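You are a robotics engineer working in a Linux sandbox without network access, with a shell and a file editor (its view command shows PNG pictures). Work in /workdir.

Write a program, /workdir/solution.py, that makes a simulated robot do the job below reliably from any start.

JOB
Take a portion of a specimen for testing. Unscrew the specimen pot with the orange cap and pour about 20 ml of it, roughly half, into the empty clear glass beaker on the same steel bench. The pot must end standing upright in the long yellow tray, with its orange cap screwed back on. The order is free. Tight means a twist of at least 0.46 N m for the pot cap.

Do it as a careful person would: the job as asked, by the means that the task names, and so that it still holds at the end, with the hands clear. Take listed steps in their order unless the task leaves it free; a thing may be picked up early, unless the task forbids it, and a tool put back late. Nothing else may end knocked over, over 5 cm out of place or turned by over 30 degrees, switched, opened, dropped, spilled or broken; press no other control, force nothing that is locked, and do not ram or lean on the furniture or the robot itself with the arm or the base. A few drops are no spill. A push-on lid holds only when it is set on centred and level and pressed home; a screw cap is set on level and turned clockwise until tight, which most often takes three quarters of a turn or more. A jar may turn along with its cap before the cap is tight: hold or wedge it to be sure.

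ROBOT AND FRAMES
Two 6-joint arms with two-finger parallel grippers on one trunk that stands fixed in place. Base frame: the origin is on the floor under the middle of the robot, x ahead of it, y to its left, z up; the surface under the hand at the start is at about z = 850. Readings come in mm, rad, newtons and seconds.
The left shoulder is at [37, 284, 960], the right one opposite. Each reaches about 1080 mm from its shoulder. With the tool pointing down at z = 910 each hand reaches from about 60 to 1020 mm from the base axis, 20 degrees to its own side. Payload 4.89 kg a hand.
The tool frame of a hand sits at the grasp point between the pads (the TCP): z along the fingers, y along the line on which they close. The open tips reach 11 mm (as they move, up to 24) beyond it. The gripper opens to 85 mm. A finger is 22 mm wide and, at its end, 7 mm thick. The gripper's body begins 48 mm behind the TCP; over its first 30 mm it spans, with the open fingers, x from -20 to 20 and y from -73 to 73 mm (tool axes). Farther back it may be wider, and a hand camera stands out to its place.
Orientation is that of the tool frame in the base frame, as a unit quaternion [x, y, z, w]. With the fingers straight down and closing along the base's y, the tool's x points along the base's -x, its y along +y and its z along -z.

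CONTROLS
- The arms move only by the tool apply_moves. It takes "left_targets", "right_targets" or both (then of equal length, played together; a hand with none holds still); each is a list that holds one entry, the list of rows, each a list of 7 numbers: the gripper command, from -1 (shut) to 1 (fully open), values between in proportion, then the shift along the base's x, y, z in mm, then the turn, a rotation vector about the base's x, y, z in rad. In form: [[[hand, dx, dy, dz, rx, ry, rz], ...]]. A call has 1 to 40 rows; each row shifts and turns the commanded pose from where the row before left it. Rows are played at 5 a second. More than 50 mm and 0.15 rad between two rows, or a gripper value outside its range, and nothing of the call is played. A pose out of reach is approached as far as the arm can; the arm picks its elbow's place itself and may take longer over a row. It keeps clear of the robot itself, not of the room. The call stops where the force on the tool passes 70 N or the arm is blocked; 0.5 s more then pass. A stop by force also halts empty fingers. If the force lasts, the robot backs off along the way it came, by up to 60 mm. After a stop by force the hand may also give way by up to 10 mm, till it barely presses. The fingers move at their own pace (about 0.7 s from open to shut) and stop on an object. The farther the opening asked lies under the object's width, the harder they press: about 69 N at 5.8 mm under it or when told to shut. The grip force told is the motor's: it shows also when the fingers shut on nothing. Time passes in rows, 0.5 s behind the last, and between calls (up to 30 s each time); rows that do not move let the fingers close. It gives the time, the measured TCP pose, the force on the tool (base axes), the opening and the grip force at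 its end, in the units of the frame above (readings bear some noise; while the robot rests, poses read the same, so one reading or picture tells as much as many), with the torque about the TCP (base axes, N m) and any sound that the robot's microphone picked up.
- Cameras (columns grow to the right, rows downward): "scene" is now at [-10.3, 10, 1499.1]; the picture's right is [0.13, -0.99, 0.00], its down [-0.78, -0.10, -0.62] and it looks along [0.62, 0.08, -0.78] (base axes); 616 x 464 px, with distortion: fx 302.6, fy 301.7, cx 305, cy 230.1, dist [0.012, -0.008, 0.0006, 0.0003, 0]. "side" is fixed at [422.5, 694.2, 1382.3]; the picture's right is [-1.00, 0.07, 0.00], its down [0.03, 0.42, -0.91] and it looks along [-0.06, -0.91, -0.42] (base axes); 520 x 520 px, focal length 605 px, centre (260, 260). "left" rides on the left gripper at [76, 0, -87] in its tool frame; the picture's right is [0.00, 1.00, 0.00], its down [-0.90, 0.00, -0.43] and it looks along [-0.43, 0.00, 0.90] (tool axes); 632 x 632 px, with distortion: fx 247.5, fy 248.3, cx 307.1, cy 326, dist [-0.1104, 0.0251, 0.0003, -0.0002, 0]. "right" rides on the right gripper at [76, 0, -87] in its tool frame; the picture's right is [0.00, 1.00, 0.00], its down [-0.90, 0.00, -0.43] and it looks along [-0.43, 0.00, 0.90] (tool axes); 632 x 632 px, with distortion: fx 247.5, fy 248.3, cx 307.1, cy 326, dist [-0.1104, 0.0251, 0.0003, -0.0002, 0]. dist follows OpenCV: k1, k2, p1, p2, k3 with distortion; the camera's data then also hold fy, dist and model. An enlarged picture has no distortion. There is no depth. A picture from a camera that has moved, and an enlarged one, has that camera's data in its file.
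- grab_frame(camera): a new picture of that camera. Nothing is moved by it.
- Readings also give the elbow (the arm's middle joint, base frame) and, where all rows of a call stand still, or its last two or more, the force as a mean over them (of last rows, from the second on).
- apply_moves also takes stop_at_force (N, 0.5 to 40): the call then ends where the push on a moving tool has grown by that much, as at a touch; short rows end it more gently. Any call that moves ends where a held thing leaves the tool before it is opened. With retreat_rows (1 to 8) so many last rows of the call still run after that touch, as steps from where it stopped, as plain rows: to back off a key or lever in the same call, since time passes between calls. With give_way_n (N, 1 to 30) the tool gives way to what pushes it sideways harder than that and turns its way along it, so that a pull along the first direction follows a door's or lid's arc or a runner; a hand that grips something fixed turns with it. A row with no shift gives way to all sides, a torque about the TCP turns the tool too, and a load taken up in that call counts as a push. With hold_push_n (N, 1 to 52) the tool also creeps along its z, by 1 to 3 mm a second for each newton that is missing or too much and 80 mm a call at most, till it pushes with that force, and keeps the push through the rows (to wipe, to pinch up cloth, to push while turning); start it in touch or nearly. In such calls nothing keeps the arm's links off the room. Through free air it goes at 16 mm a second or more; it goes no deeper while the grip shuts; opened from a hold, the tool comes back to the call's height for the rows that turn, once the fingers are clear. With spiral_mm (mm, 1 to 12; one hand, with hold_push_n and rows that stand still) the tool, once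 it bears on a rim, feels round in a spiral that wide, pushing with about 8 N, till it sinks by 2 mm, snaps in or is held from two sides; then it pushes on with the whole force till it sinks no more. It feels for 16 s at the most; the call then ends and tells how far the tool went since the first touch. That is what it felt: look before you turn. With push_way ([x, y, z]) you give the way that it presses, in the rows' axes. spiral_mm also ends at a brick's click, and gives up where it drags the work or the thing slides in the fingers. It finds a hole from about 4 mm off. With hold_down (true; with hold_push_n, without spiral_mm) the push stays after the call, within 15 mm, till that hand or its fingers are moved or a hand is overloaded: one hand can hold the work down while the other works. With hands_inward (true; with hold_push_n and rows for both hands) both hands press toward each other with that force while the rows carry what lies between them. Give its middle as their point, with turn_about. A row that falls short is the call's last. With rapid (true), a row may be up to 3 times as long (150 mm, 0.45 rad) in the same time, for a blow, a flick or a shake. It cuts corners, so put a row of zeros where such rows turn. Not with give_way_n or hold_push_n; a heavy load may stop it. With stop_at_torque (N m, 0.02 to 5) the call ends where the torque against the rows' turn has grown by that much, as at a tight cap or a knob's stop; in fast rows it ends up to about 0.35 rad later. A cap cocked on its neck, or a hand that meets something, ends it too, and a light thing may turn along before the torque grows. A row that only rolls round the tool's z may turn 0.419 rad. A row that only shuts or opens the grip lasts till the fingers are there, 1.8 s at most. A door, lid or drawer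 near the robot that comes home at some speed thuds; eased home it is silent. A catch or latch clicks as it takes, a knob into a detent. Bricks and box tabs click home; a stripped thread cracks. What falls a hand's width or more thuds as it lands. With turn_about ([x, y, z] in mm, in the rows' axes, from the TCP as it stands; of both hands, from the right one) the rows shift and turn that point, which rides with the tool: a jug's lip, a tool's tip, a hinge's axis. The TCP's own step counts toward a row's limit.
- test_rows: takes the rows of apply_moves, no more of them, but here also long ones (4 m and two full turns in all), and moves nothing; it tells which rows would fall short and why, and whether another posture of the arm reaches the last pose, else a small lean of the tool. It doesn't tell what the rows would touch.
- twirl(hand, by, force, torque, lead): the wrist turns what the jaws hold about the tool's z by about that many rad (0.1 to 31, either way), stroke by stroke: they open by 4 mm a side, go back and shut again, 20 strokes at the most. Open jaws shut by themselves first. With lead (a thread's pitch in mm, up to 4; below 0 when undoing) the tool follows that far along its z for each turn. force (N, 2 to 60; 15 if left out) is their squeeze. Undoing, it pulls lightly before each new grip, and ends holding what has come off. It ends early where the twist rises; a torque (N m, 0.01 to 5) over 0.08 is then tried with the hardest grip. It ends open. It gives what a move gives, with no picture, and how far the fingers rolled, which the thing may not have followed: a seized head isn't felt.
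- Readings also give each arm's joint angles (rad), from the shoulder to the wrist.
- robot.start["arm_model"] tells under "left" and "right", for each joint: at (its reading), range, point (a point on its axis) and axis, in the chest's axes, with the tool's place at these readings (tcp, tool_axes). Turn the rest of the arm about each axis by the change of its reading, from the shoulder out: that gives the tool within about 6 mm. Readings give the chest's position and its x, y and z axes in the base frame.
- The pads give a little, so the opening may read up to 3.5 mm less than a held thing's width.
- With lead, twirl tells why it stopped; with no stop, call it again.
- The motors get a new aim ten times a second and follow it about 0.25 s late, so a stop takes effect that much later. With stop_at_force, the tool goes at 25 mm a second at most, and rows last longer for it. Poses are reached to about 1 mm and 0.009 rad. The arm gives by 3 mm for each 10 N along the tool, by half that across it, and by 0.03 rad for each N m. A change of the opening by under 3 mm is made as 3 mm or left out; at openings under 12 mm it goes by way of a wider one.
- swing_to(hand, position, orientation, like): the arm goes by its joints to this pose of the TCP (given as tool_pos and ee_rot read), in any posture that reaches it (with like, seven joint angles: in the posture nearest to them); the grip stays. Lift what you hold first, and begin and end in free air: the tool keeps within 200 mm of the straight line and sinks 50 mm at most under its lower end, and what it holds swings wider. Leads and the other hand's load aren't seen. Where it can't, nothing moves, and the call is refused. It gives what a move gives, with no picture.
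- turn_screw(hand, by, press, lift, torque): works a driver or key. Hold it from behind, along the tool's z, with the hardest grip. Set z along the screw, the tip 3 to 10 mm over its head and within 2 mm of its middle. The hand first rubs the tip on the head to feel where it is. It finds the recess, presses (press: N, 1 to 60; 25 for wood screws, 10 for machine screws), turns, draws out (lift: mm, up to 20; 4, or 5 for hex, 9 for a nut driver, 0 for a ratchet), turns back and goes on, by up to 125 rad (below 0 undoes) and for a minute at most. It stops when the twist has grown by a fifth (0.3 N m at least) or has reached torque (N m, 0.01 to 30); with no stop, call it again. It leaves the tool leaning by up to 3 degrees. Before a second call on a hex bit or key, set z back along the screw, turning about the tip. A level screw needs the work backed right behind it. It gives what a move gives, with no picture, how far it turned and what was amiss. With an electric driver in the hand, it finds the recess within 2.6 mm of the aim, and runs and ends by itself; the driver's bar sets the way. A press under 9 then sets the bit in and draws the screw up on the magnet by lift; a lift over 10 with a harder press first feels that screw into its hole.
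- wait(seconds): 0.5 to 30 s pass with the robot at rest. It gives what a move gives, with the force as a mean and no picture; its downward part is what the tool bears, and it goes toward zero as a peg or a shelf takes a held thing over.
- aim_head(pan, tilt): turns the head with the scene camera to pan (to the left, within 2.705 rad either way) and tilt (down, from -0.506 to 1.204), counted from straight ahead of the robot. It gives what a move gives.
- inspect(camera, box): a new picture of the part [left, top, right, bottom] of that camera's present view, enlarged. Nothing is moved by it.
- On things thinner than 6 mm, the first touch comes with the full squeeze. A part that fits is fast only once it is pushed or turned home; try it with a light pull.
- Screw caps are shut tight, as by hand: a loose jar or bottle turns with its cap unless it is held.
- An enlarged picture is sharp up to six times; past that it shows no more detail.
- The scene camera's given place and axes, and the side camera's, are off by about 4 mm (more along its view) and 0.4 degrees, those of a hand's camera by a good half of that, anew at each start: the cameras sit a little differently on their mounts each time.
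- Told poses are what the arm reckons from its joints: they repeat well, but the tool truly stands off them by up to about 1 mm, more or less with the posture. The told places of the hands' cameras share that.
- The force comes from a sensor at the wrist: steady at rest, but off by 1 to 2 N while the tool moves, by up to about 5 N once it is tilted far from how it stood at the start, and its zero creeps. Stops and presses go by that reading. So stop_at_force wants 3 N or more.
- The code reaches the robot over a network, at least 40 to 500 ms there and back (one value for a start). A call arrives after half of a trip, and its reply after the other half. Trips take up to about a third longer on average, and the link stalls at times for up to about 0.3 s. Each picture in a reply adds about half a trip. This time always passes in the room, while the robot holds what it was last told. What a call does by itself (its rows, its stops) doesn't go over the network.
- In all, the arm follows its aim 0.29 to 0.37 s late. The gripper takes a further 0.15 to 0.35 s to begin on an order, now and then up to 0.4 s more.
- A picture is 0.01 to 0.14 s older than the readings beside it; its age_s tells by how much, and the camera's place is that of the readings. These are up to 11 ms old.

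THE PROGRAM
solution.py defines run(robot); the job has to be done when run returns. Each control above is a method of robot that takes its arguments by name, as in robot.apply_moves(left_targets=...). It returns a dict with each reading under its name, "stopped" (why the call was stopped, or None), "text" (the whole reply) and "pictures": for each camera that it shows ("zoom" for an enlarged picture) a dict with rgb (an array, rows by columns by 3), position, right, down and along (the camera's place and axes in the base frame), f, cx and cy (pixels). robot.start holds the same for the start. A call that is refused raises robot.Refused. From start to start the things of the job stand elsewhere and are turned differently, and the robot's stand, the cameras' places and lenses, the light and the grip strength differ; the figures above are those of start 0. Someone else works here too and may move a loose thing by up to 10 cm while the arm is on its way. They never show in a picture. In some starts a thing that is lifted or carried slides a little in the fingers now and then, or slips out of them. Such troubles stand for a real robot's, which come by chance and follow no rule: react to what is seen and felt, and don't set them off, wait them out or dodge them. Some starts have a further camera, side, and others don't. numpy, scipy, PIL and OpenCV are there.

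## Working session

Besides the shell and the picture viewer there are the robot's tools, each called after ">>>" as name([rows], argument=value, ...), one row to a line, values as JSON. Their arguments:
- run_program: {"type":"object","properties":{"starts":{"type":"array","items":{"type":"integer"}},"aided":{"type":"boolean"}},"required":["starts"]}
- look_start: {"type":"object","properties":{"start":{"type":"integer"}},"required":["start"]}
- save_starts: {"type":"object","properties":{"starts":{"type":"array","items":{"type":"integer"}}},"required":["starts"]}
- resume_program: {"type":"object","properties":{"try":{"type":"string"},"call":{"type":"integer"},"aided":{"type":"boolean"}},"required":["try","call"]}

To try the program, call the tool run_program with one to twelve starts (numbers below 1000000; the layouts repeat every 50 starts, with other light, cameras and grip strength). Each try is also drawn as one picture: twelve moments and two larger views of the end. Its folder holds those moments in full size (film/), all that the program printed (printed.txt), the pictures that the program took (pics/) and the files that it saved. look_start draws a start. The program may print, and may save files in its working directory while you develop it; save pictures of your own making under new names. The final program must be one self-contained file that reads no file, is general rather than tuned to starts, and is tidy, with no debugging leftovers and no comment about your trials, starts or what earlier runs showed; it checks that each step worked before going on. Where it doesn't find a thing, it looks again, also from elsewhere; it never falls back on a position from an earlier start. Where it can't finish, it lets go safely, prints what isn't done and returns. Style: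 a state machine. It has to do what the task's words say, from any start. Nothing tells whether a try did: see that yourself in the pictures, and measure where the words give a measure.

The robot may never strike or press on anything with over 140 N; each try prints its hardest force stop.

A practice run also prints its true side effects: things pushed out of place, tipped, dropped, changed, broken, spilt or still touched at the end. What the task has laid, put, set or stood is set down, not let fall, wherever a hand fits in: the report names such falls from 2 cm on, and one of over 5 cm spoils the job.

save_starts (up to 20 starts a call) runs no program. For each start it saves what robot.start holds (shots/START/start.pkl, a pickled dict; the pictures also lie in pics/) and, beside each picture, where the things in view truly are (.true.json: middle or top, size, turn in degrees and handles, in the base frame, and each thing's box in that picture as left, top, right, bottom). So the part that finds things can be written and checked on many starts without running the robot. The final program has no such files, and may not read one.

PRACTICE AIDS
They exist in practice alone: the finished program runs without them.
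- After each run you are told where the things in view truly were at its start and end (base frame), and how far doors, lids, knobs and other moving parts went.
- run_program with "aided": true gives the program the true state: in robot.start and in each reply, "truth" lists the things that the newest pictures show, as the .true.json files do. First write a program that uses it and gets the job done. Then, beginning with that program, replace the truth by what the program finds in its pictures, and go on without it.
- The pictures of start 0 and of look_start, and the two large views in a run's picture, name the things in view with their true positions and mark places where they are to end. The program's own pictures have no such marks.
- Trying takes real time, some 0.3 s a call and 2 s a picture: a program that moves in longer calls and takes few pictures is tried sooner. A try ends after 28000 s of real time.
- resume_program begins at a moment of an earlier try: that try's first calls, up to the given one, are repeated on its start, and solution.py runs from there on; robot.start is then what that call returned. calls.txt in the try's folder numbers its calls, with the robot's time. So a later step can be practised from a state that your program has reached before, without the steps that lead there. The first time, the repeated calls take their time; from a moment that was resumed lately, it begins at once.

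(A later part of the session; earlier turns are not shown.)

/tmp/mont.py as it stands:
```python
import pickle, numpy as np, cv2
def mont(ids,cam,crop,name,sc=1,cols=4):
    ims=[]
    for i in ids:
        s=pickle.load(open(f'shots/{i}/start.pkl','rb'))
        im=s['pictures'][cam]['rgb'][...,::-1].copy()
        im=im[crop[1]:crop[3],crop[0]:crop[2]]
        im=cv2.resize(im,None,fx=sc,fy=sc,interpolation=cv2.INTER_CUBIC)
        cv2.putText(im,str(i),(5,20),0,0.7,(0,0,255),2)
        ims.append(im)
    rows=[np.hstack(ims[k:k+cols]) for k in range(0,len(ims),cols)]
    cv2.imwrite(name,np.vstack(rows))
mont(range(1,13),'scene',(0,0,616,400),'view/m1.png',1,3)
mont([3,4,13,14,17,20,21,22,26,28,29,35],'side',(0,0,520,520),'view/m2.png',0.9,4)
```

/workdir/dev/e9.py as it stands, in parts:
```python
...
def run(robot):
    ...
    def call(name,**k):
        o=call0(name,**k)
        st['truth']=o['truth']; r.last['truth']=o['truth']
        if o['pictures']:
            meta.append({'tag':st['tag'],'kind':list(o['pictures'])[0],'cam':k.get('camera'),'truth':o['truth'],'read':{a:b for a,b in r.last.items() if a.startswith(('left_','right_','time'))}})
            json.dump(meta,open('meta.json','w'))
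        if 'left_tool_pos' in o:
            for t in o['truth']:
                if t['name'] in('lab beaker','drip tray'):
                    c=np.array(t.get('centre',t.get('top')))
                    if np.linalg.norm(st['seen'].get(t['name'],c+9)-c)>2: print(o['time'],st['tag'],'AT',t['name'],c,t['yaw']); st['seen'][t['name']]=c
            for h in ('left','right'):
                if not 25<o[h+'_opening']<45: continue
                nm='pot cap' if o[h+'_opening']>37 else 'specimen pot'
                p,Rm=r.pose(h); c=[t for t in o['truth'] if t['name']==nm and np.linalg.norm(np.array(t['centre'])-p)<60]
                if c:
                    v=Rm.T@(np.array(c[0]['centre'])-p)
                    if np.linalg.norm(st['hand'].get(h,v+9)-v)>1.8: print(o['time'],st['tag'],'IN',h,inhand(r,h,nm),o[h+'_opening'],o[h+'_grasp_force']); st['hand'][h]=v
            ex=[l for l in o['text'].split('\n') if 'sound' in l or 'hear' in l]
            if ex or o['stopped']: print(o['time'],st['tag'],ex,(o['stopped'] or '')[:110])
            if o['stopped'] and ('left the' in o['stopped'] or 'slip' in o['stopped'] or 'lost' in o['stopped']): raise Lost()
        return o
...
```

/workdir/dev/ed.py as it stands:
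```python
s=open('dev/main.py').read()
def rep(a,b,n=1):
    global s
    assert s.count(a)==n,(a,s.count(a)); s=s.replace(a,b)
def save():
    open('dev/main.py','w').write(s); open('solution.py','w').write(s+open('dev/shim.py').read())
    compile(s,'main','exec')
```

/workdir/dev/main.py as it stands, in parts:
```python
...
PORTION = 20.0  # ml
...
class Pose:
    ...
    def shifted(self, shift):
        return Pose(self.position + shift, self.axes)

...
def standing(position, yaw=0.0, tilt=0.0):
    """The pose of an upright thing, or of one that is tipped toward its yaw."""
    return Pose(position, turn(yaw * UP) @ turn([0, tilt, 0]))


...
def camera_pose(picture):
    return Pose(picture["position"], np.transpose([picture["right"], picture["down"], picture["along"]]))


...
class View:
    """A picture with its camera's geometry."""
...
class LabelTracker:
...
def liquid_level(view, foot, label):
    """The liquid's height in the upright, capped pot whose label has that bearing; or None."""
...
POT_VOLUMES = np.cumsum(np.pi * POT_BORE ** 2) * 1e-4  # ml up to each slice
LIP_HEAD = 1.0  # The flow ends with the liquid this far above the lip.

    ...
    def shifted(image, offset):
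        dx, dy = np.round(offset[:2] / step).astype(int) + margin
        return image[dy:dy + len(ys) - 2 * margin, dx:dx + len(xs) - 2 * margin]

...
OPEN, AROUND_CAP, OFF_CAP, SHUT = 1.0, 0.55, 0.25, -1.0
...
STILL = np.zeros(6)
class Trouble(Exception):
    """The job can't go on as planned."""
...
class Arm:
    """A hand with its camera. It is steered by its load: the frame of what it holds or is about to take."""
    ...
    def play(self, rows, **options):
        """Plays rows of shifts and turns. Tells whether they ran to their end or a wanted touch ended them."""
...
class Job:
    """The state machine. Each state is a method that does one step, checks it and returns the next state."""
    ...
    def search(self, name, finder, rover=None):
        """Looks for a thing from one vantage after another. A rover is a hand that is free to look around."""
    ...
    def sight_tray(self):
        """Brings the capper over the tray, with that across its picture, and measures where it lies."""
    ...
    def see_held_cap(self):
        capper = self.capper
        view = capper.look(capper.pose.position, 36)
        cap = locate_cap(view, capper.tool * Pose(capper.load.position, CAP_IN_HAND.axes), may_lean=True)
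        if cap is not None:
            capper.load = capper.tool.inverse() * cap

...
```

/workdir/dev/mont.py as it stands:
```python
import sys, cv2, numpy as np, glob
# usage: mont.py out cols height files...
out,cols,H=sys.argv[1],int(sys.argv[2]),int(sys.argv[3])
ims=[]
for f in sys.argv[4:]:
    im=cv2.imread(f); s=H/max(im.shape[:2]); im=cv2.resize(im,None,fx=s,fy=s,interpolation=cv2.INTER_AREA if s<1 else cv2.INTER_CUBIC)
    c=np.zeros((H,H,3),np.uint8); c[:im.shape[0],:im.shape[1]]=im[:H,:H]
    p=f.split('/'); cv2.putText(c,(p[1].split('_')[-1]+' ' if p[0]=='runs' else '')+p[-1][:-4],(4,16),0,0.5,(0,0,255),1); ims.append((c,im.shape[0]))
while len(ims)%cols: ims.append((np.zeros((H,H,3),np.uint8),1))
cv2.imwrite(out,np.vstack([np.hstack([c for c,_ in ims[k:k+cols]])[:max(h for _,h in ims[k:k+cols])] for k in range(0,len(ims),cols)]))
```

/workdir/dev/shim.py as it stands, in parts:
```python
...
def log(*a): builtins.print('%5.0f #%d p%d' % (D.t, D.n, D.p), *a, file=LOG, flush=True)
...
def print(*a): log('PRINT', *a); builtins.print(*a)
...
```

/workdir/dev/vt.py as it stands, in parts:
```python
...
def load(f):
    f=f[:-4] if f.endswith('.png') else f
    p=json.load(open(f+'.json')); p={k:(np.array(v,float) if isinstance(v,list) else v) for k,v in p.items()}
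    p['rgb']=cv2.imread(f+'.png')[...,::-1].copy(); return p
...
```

View /workdir/view/a.png

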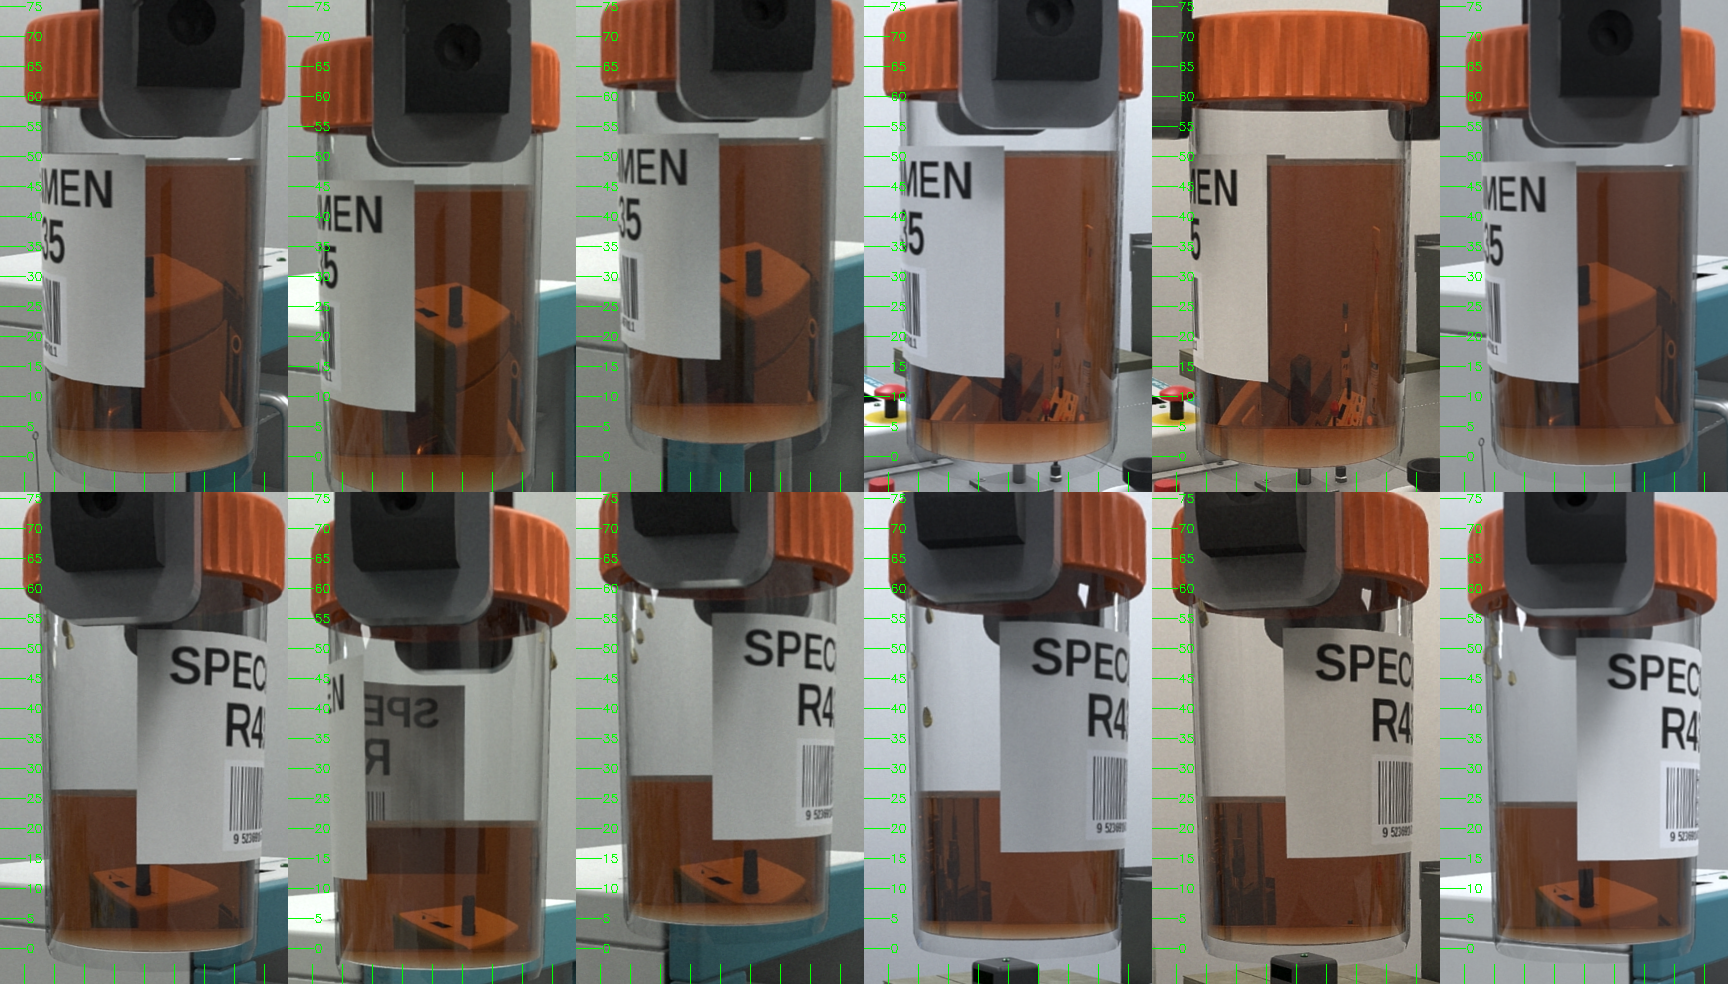

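```bash
cd /workdir && cat dev/pf.py; ls runs/017_start22; ls runs/017_start22/pics | wc -l; ls runs/017_start22/pics | grep png | tr '\n' ' '; du -sh runs; df -h . | tail -1
```

```text
import sys,glob
fs=[f for f in sorted(glob.glob(f'runs/{sys.argv[1]}/pics/*.png'),key=lambda f:int(f.split('/')[-1].split('_')[0])) if '/000_' not in f]
print(' '.join(fs[int(k)-1] for k in sys.argv[2:]))
calls.txt
film
film.png
log.txt
pics
printed.txt
solution.py
206
000_left.png 000_right.png 000_scene.png 000_side.png 009_scene.png 011_scene.png 013_scene.png 014_zoom.png 015_scene.png 016_zoom.png 017_scene.png 018_zoom.png 023_right.png 024_right.png 025_zoom.png 029_right.png 030_zoom.png 034_right.png 035_zoom.png 039_right.png 040_zoom.png 049_left.png 050_left.png 051_zoom.png 054_left.png 055_zoom.png 059_left.png 060_zoom.png 064_left.png 065_zoom.png 070_left.png 071_left.png 072_zoom.png 078_left.png 079_zoom.png 081_left.png 082_zoom.png 091_left.png 092_zoom.png 100_left.png 101_zoom.png 104_right.png 105_zoom.png 109_left.png 110_zoom.png 112_right.png 113_zoom.png 118_left.png 119_zoom.png 121_right.png 122_zoom.png 127_left.png 128_zoom.png 130_right.png 131_zoom.png 135_left.png 136_zoom.png 144_left.png 145_zoom.png 152_left.png 153_zoom.png 154_right.png 159_right.png 160_zoom.png 163_right.png 164_zoom.png 165_right.png 166_zoom.png 168_right.png 169_zoom.png 170_right.png 171_zoom.png 176_right.png 177_zoom.png 181_right.png 182_zoom.png 184_right.png 186_zoom.png 189_left.png 190_zoom.png 192_left.png 193_zoom.png 215_left.png 216_zoom.png 222_left.png 223_zoom.png 225_right.png 226_zoom.png 230_left.png 231_zoom.png 233_right.png 234_zoom.png 239_left.png 240_zoom.png 242_right.png 243_zoom.png 250_left.png 253_left.png 254_zoom.png 263_left.png 267_left.png 268_left.png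 269_zoom.png 1.5G	runs
/dev/vda        252G  3.1G   79G   4% /
```

```bash
cd /workdir && a=$(python3 dev/pf.py 017_start22 84 88 92); b=$(python3 dev/pf.py 017_start23 82 86 90); echo $a $b; python3 dev/mont.py view/a.png 3 460 $a $b
```

```text
runs/017_start22/pics/226_zoom.png runs/017_start22/pics/234_zoom.png runs/017_start22/pics/243_zoom.png runs/017_start23/pics/220_zoom.png runs/017_start23/pics/228_zoom.png runs/017_start23/pics/237_zoom.png
```

View /workdir/view/a.png

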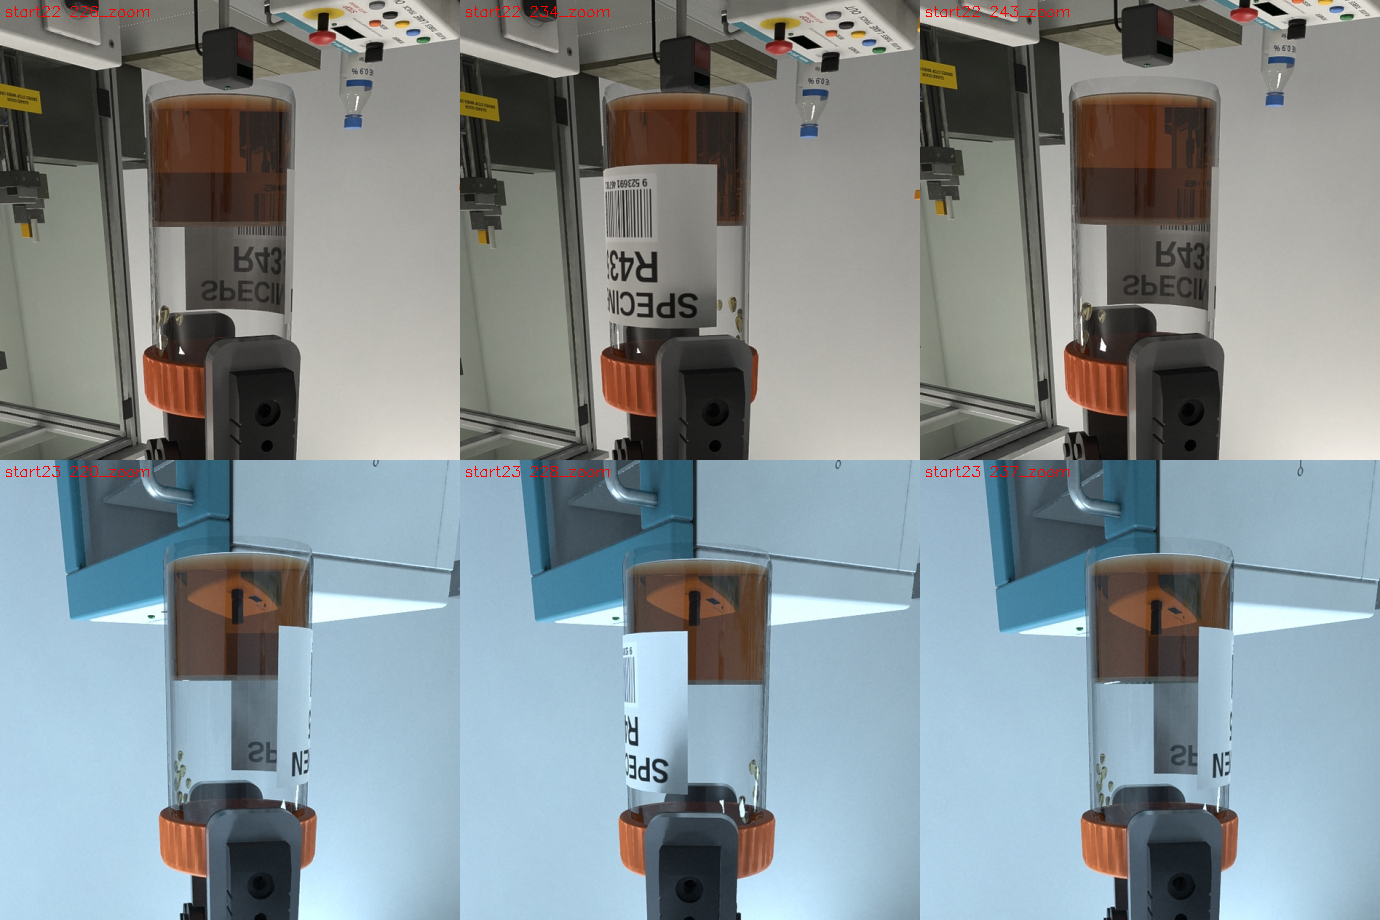

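```bash
cd /workdir && grep -n "label_bearing\|HAND_OVER\|UNSCREW\|spin\|TAKE_BACK\|GAUGE" runs/017_start22/log.txt | cut -c1-200; a=$(python3 dev/pf.py 017_start22 39 43 47 51 60 62 66 74); python3 dev/mont.py view/a.png 4 400 $a
```

```text
20:   84 #75 p33 GAUGE H [ 381.  -379.3 1220.2] y-0 t0.1 C [ 444.2  100.1 1154.8] y20 t0.1 
24:  106 #97 p43   label_bearing -> 0.09 
29:  121 #113 p51 HAND_OVER H [ 347.4  -67.8 1236.7] y58 t0.8 C [ 390.6    0.2 1205.2] y-37 t0.5 
32:  132 #121 p53 UNSCREW H [ 390.3   -0.1 1139.3] y58 t0.1 C [ 389.5   -0.7 1203.8] y-141 t0.6 
33:  136 #123 p53   spin -> True roll -2.91 twist 0.01 z 1204.9
36:  140 #128 p55   spin -> True roll -2.51 twist -0.32 z 1204.1
37:  148 #129 p55   spin -> True roll 2.91 twist 0.00 z 1208.3
54:  193 #171 p78   spin -> False roll -1.50 twist -0.42 z 1203.3
55:  194 #172 p78   spin -> True roll -1.52 twist 0.15 z 1203.3
56:  195 #173 p78   spin -> True roll -1.58 twist 0.48 z 1203.2
57:  196 #174 p78   spin -> True roll -1.63 twist 0.59 z 1203.2
58:  197 #175 p78   spin -> True roll -1.68 twist 0.67 z 1203.1
59:  198 #176 p78   spin -> True roll -1.74 twist 0.51 z 1202.8
60:  199 #177 p78   spin -> True roll -1.80 twist 0.35 z 1203.1
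61:  200 #178 p78   spin -> True roll -1.85 twist 0.26 z 1203.0
62:  201 #179 p78   spin -> True roll -1.89 twist 0.51 z 1203.0
63:  202 #180 p78   spin -> True roll -1.93 twist 0.70 z 1202.9
64:  203 #181 p78   spin -> True roll -1.98 twist 0.78 z 1203.0
65:  203 #181 p78 TAKE_BACK H [ 389.6    0.1 1139.9] y58 t1.0 C [ 390.2   -1.  1203. ] y-151 t0.0 
67:  209 #185 p78 GAUGE H [ 347.5  -67.8 1139.1] y56 t0.1 C [ 390.1   -0.8 1204.2] y-151 t0.0 
```

View /workdir/view/a.png

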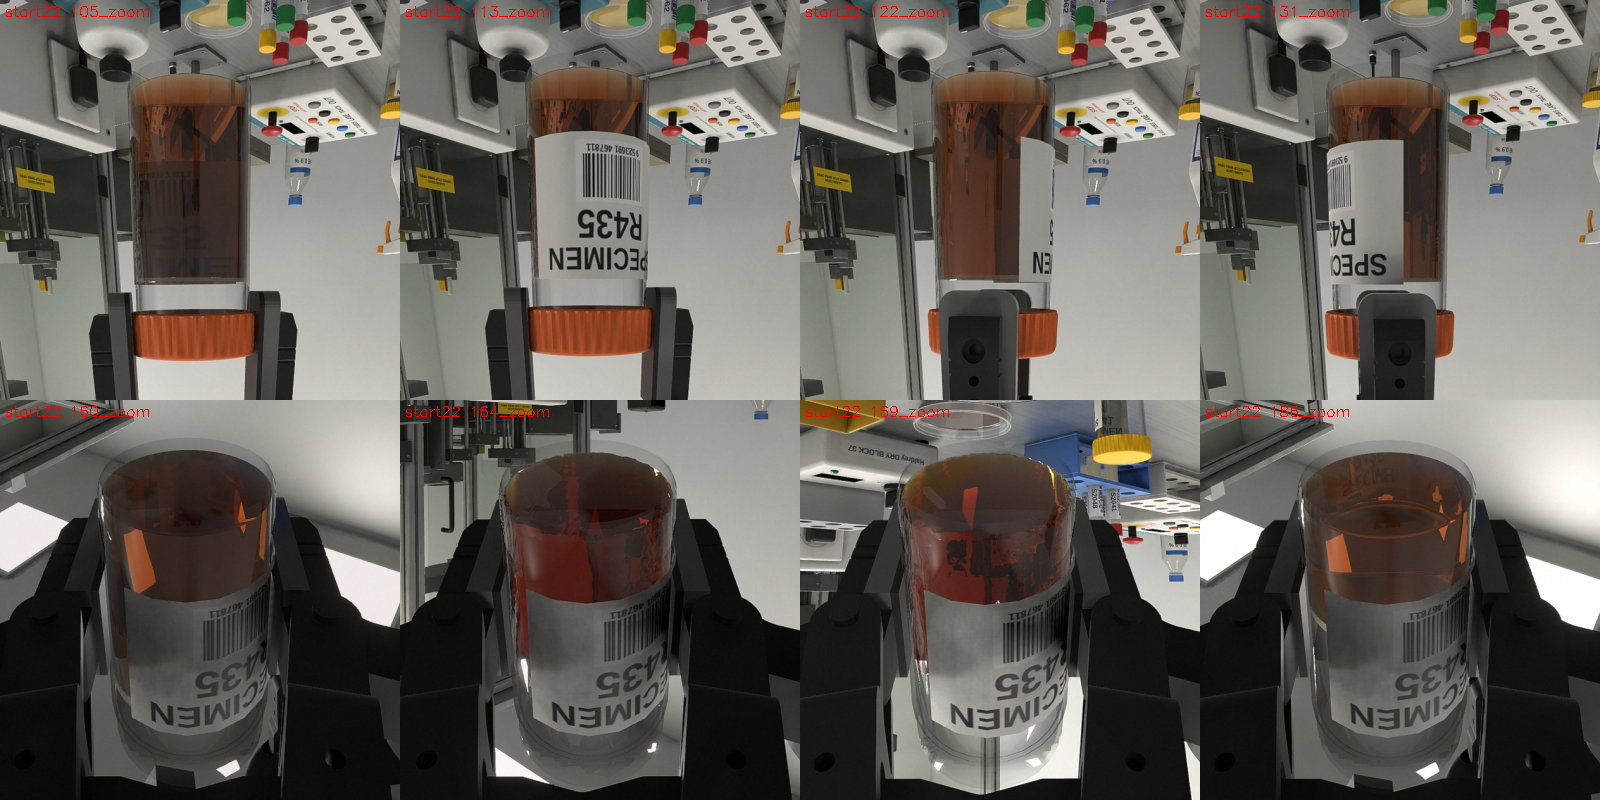

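```bash
cd /workdir && cat dev/t_tr.py | head -40; cat runs/017_start23/pics/228_zoom.json; grep -n "GAUGE\|liquid_level\|locate_cap" runs/017_start23/log.txt | tail -12 | cut -c1-200
```

```text
import sys,re,glob; sys.path.insert(0,'dev')
from vt import load
import main as V, numpy as np, cv2
np.set_printoptions(precision=1,suppress=True,linewidth=200)
def files(r): return [f for f in sorted(glob.glob(f'{r}/pics/*.png'),key=lambda f:int(f.split('/')[-1].split('_')[0])) if '/000_' not in f]
MA=np.array([[0,1,0],[-0.9025,0,-0.4308],[-0.4308,0,0.9025]]).T
ims=[]
if len(sys.argv)>2: V.LABEL_LOW,V.LABEL_HIGH=float(sys.argv[2]),float(sys.argv[3])
for r in sorted(glob.glob(sys.argv[1])):
    L=open(r+'/log.txt').read().split('\n'); fs=files(r)
    m=[np.array(x.split(),float) for x in re.findall(r'\[([^\]]*)\]',[l for l in L if 'mounts' in l][0])]
    k=int(re.search(r' p(\d+)',[l for l in L if ' AIM ' in l][0])[1]); side='left' if 'left' in fs[k-2] else 'right'
    mount=V.Pose(np.array([75.8,0,-87.2])+m[side=='right'],MA)
    T=V.LabelTracker(V.View(load(fs[k-1]),mount),V.POT_IN_HAND); ims.append(T.prints[0.25]); s=r[5:]
    for l in L:
        if ' track ' in l:
            v=V.View(load(fs[int(re.search(r' p(\d+)',l)[1])-1]),mount); st=T._search(v)
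            for step in T.prints: st,sc=T._refine(v,st,step)
            T.state=st; s+=' | %.1f %.1f %.1f %.2f'%(st[0],st[2],st[3],sc)
    ims.append(T._unroll(T._grey(v,0.25),v,st,0.25)); print(s)
im=np.hstack(ims[:12]); cv2.imwrite('view/a.png',np.clip(128+im/im.std()*45,0,255).astype(np.uint8))
{"position": [302.1, 140.9, 1169.0], "right": [0.8468, 0.5319, 0.0003], "down": [-0.2308, 0.3669, 0.9012], "along": [0.4791, -0.7632, 0.4335], "f": 849.1, "cx": 319.9, "cy": 714.2, "age_s": 0.043}38:  162 #131 p57   locate_cap -> [ 390.7   -0.3 1206.9] y-156 t0.0 
48:  196 #162 p74   locate_cap -> [ 390.4   -1.5 1268.1] y-157 t0.0 
49:  198 #165 p76   locate_cap -> [ 389.2   -0.5 1233. ] y-156 t0.0 
63:  222 #179 p76 GAUGE H [ 346.8   67.3 1140.5] y-60 t0.0 C [ 388.4   -0.8 1204.5] y-69 t0.0 
64:  224 #183 p78   locate_cap -> [ 390.5    0.5 1204.5] y-68 t0.0 
65:  235 #189 p80   locate_cap -> [ 391.2    0.3 1204.4] y-156 t0.0 
66:  237 #192 p82   liquid_level -> 25.49 
67:  244 #197 p84   locate_cap -> [ 390.    -0.4 1204.1] y35 t0.0 
68:  246 #200 p86   liquid_level -> 28.29 
69:  253 #205 p88   locate_cap -> [ 391.6   -0.8 1204.9] y-156 t0.0 
70:  255 #208 p90   liquid_level -> 25.25 
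73:  271 #218 p93   locate_cap -> [ 576.8   50.2 1147.9] y0 t0.0 
```

```bash
cd /workdir && cat > dev/t_lv.py <<'EOF'
import sys,re,glob; sys.path.insert(0,'dev')
from vt import load
import main as V, numpy as np, cv2
np.set_printoptions(precision=1,suppress=True,linewidth=200)
def files(r): return [f for f in sorted(glob.glob(f'{r}/pics/*.png'),key=lambda f:int(f.split('/')[-1].split('_')[0])) if '/000_' not in f]
def cases(pat):
  for r in sorted(glob.glob(pat)):
    L=open(r+'/log.txt').read().split('\n'); fs=files(r)
    m=[np.array(x.split(),float) for x in re.findall(r'\[([^\]]*)\]',[l for l in L if 'mounts' in l][0])]
    n=0
    for l in L:
        if 'GAUGE' in l: n=0; yield r,None,None,None
        if 'liquid_level' in l:
            k=int(re.search(r' p(\d+)',l)[1]); side='left' if 'left' in fs[k-2] else 'right'
            p=load(fs[k-1]); cam=V.camera_pose(p)
            MA=np.array([[0,1,0],[-0.9025,0,-0.4308],[-0.4308,0,0.9025]]).T
            tool=cam.axes@MA.T
            v=V.View(p,cam.shifted(tool@m[side=='right']))
            sy=np.radians(-58 if side=='left' else 58)
            yield r,v,sy+(1 if n%2==0 else -1)*np.pi/2,l.split('->')[1]; n+=1
if __name__=='__main__':
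  sf=V.steepest_fall; rec=[]
  def f(*a):
    o=sf(*a); rec.append(o); return o
  V.steepest_fall=f
  for r,v,lab,old in cases(sys.argv[1]):
    if v is None: print('\n',r[5:],end=' '); continue
    rec.clear(); lv=V.liquid_level(v,V.STATION,lab)
    print('| %s (e%.1f c%.0f) '%('None' if lv is None else '%.1f'%lv,*rec[0]),end='')
EOF
python3 dev/t_lv.py 'runs/01[67]*'
```

```text
 016_start0 | 48.7 (e57.6 c55) | 48.9 (e58.3 c53) 
 016_start0 | 26.1 (e57.2 c46) | 26.6 (e56.7 c49) 
 016_start1 | 48.3 (e57.2 c65) | 48.5 (e57.2 c64) 
 016_start1 | 24.1 (e58.4 c50) | None (e57.1 c51) | 24.1 (e57.7 c53) 
 016_start15 | 48.6 (e58.0 c56) | 48.8 (e59.1 c47) 
 016_start15 | 24.8 (e58.5 c43) | 25.0 (e57.4 c45) 
 016_start18 | 48.5 (e58.8 c61) | 48.7 (e58.3 c51) 
 016_start18 | 24.2 (e57.5 c40) | 24.7 (e57.9 c38) 
 016_start4 | 48.7 (e58.0 c73) | 48.8 (e58.2 c84) 
 016_start4 | 24.9 (e58.0 c47) | 23.8 (e58.5 c41) 
 016_start7 | 48.6 (e57.3 c62) | 48.6 (e57.3 c75) 
 016_start7 | 24.3 (e57.2 c54) | 24.2 (e57.6 c54) 
 017_start22 | 48.6 (e57.4 c59) | 48.8 (e58.3 c52) 
 017_start22 | 27.4 (e57.8 c50) | 20.3 (e57.6 c46) | 27.6 (e56.9 c49) 
 017_start23 | 48.3 (e57.4 c76) | 48.7 (e57.2 c69) 
 017_start23 | 25.5 (e57.1 c48) | 26.8 (e56.6 c45) | 25.1 (e57.4 c48) 
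 017_start24 | 48.6 (e57.7 c61) | 48.6 (e57.0 c71) 
 017_start24 | 25.8 (e57.6 c57) | 26.7 (e57.0 c53) 
 017_start25 | 48.4 (e57.7 c54) | 48.8 (e57.5 c50) 
 017_start25 | 26.8 (e57.2 c55) | 26.9 (e57.8 c50) 
 017_start26 | 48.5 (e57.3 c67) | 48.7 (e57.9 c74) 
 017_start26 | 26.6 (e58.3 c59) | 26.8 (e57.6 c54) 
 017_start27 | 48.6 (e57.5 c55) | 49.0 (e57.3 c57) 
 017_start27 | 24.6 (e59.0 c38) | 24.8 (e59.3 c37) 
```

```bash
cd /workdir && for d in runs/017_*; do echo $d $(grep -h "sight_cap\|find_tray" $d/log.txt | awk '{$1="";$2="";$3="";print}' | tr '\n' ';'); done; ls shots | tr '\n' ' '; sed -n 1,12p runs/017_start22/calls.txt | cut -c1-200
```

```text
runs/017_start22 find_tray -> [576.6 44. 854. ] y91 t0.0; sight_cap -> None [447.4 96.3 910. ]; sight_cap -> None [443.8 99.3 913.8]; sight_cap -> None [445.3 100.6 914. ]; find_tray -> [579.7 47.8 854. ] y90 t0.0; find_tray -> [579.9 47.8 854. ] y90 t0.0; sight_cap -> None [581.1 47.2 918.6];
runs/017_start23 find_tray -> [578.5 56.5 854. ] y119 t0.0; sight_cap -> None [448.5 102. 909.9]; sight_cap -> None [447.1 96.7 917.6]; sight_cap -> None [445.2 99.3 915.5]; find_tray -> [576.8 50.7 854. ] y116 t0.0; find_tray -> [578. 48. 854.] y116 t0.0; sight_cap -> None [577.1 50.3 918.8];
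runs/017_start24 find_tray -> [572.7 50.8 854. ] y92 t0.0; sight_cap -> None [443.8 97.9 915. ]; sight_cap -> None [445.6 99.4 911.3]; sight_cap -> None [444.7 100.3 914.5]; find_tray -> [579.3 47.2 854. ] y90 t0.0; find_tray -> [579.7 45.8 854. ] y90 t0.0; sight_cap -> None [580. 46.6 918.5];
runs/017_start25 find_tray -> [550.6 -4.6 854. ] y168 t0.0; sight_cap -> None [443.9 98.9 916. ]; sight_cap -> None [444.7 100.2 915.2]; sight_cap -> None [444.9 99.9 914.7]; find_tray -> [531.9 -0.6 854. ] y165 t0.0; find_tray -> [531. -0.3 854. ] y165 t0.0; sight_cap -> None [532.2 -0.1 918.9];
runs/017_start26 find_tray -> [543.8 -7.1 854. ] y156 t0.0; sight_cap -> None [443.7 100.7 912.4]; sight_cap -> None [443.9 100. 914.7]; sight_cap -> None [444.7 99.6 914.3]; find_tray -> [546.8 -16.5 854. ] y155 t0.0; find_tray -> [545.6 -16.4 854. ] y155 t0.0; sight_cap -> None [547.9 -17.3 918.5];
runs/017_start27 find_tray -> [557.6 62.9 854. ] y95 t0.0; sight_cap -> None [446.9 97.7 910. ]; sight_cap -> None [441.8 98.5 915.6]; sight_cap -> None [445.4 99.9 914.7]; find_tray -> [556. 67.6 854. ] y96 t0.0; find_tray -> [555.8 69.2 854. ] y96 t0.0; sight_cap -> None [555.7 67.4 918.7];
0 1 10 11 12 13 14 15 16 17 18 19 2 20 21 22 23 24 25 26 27 28 29 3 30 31 32 33 34 35 36 37 38 39 4 5 6 7 8 9 1 1.6 s apply_moves
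2 3.1 s apply_moves
3 4.1 s apply_moves
4 5.0 s apply_moves
5 7.3 s apply_moves
6 8.2 s apply_moves
7 9.4 s aim_head
8 9.5 s grab_frame
9 10.7 s aim_head
10 10.8 s grab_frame
11 12.2 s aim_head
12 12.3 s grab_frame
```

```bash
cd /workdir && python3 - <<'EOF'
exec(open('dev/ed.py').read())
rep("LIP_HEAD = 1.0 ", "LIP_HEAD = 1.2 ")
save()
import pickle
keys={n:[round(v) for v in pickle.load(open(f'shots/{n}/start.pkl','rb'))['left_tool_pos']] for n in range(28,40)}
print(keys)
inj = '''

KEYS = %r
_seen = Counter()
def _drop(arm):
    arm.holding = False; arm.grip = AROUND_CAP; arm.play([STILL]); Arm.rise(arm, 30); arm.grip = SHUT; arm.holding = True; arm.play([STILL]*3)
def inject(j, state):
    n = min(KEYS, key=lambda k: np.linalg.norm(np.subtract(KEYS[k], j.robot.start['left_tool_pos'])))
    _seen[state] += 1; first = _seen[state] == 1
    if state == 'survey': log('  inject for', n)
    if n == 28:
        if state == 'aim' and first: j.beaker = j.beaker + [-50, -75, 0]
        if state == 'pour' and first: j.beaker = j.beaker + [15, 10, 0]
    if n == 29:
        if state == 'calibrate' and first: j.cap = j.cap + [70, 70, 0]
        if state == 'pick' and first: j.cap = j.cap + [-90, 40, 0]
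        if state == 'place' and first: j.tray = standing(j.tray.position + [-70, 70, 0], j.tray.yaw + 0.4)
        if state == 'verify' and first:
            def v():
                del j.sight_tray; j.sight_tray(); j.tray = j.tray.shifted(30 * j.tray.axes[:, 1])
            j.sight_tray = v
    if n == 30:
        if state == 'pick' and first:
            def rise(h, **k):
                if j.capper.holding:
                    del j.capper.rise; _drop(j.capper)
                return Arm.rise(j.capper, h, **k)
            j.capper.rise = rise
        if state == 'unscrew' and first:
            def pull():
                del j.pull_cap; _drop(j.capper)
            j.pull_cap = pull
    if n == 31:
        if state == 'seat_cap': raise Trouble('injected')
    if n == 32:
        global PORTION
        if state == 'pour': PORTION = 12.0 if first else 20.0
        if state == 'seat_cap': PORTION = 20.0
    if n == 33:
        if state == 'seat_cap' and first:
            def see():
                Job.see_held_cap(j); j.capper.load = j.capper.load.shifted([6.0, 3, 0])
            j.see_held_cap = see
        if state in ('seat_cap', 'tighten') and _seen['seat_cap'] + _seen['tighten'] == 2: del j.see_held_cap
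''' % keys
open('dev/inject.py','w').write(inj)
EOF
cat dev/main.py dev/shim.py dev/inject.py > solution.py
```

```text
{28: [494, 265, 1206], 29: [471, 304, 1249], 30: [496, 261, 1240], 31: [453, 144, 1208], 32: [470, 305, 1259], 33: [482, 285, 1252], 34: [432, 196, 1256], 35: [363, 139, 1279], 36: [531, 361, 1193], 37: [500, 254, 1223], 38: [495, 263, 1234], 39: [372, 110, 1258]}
```

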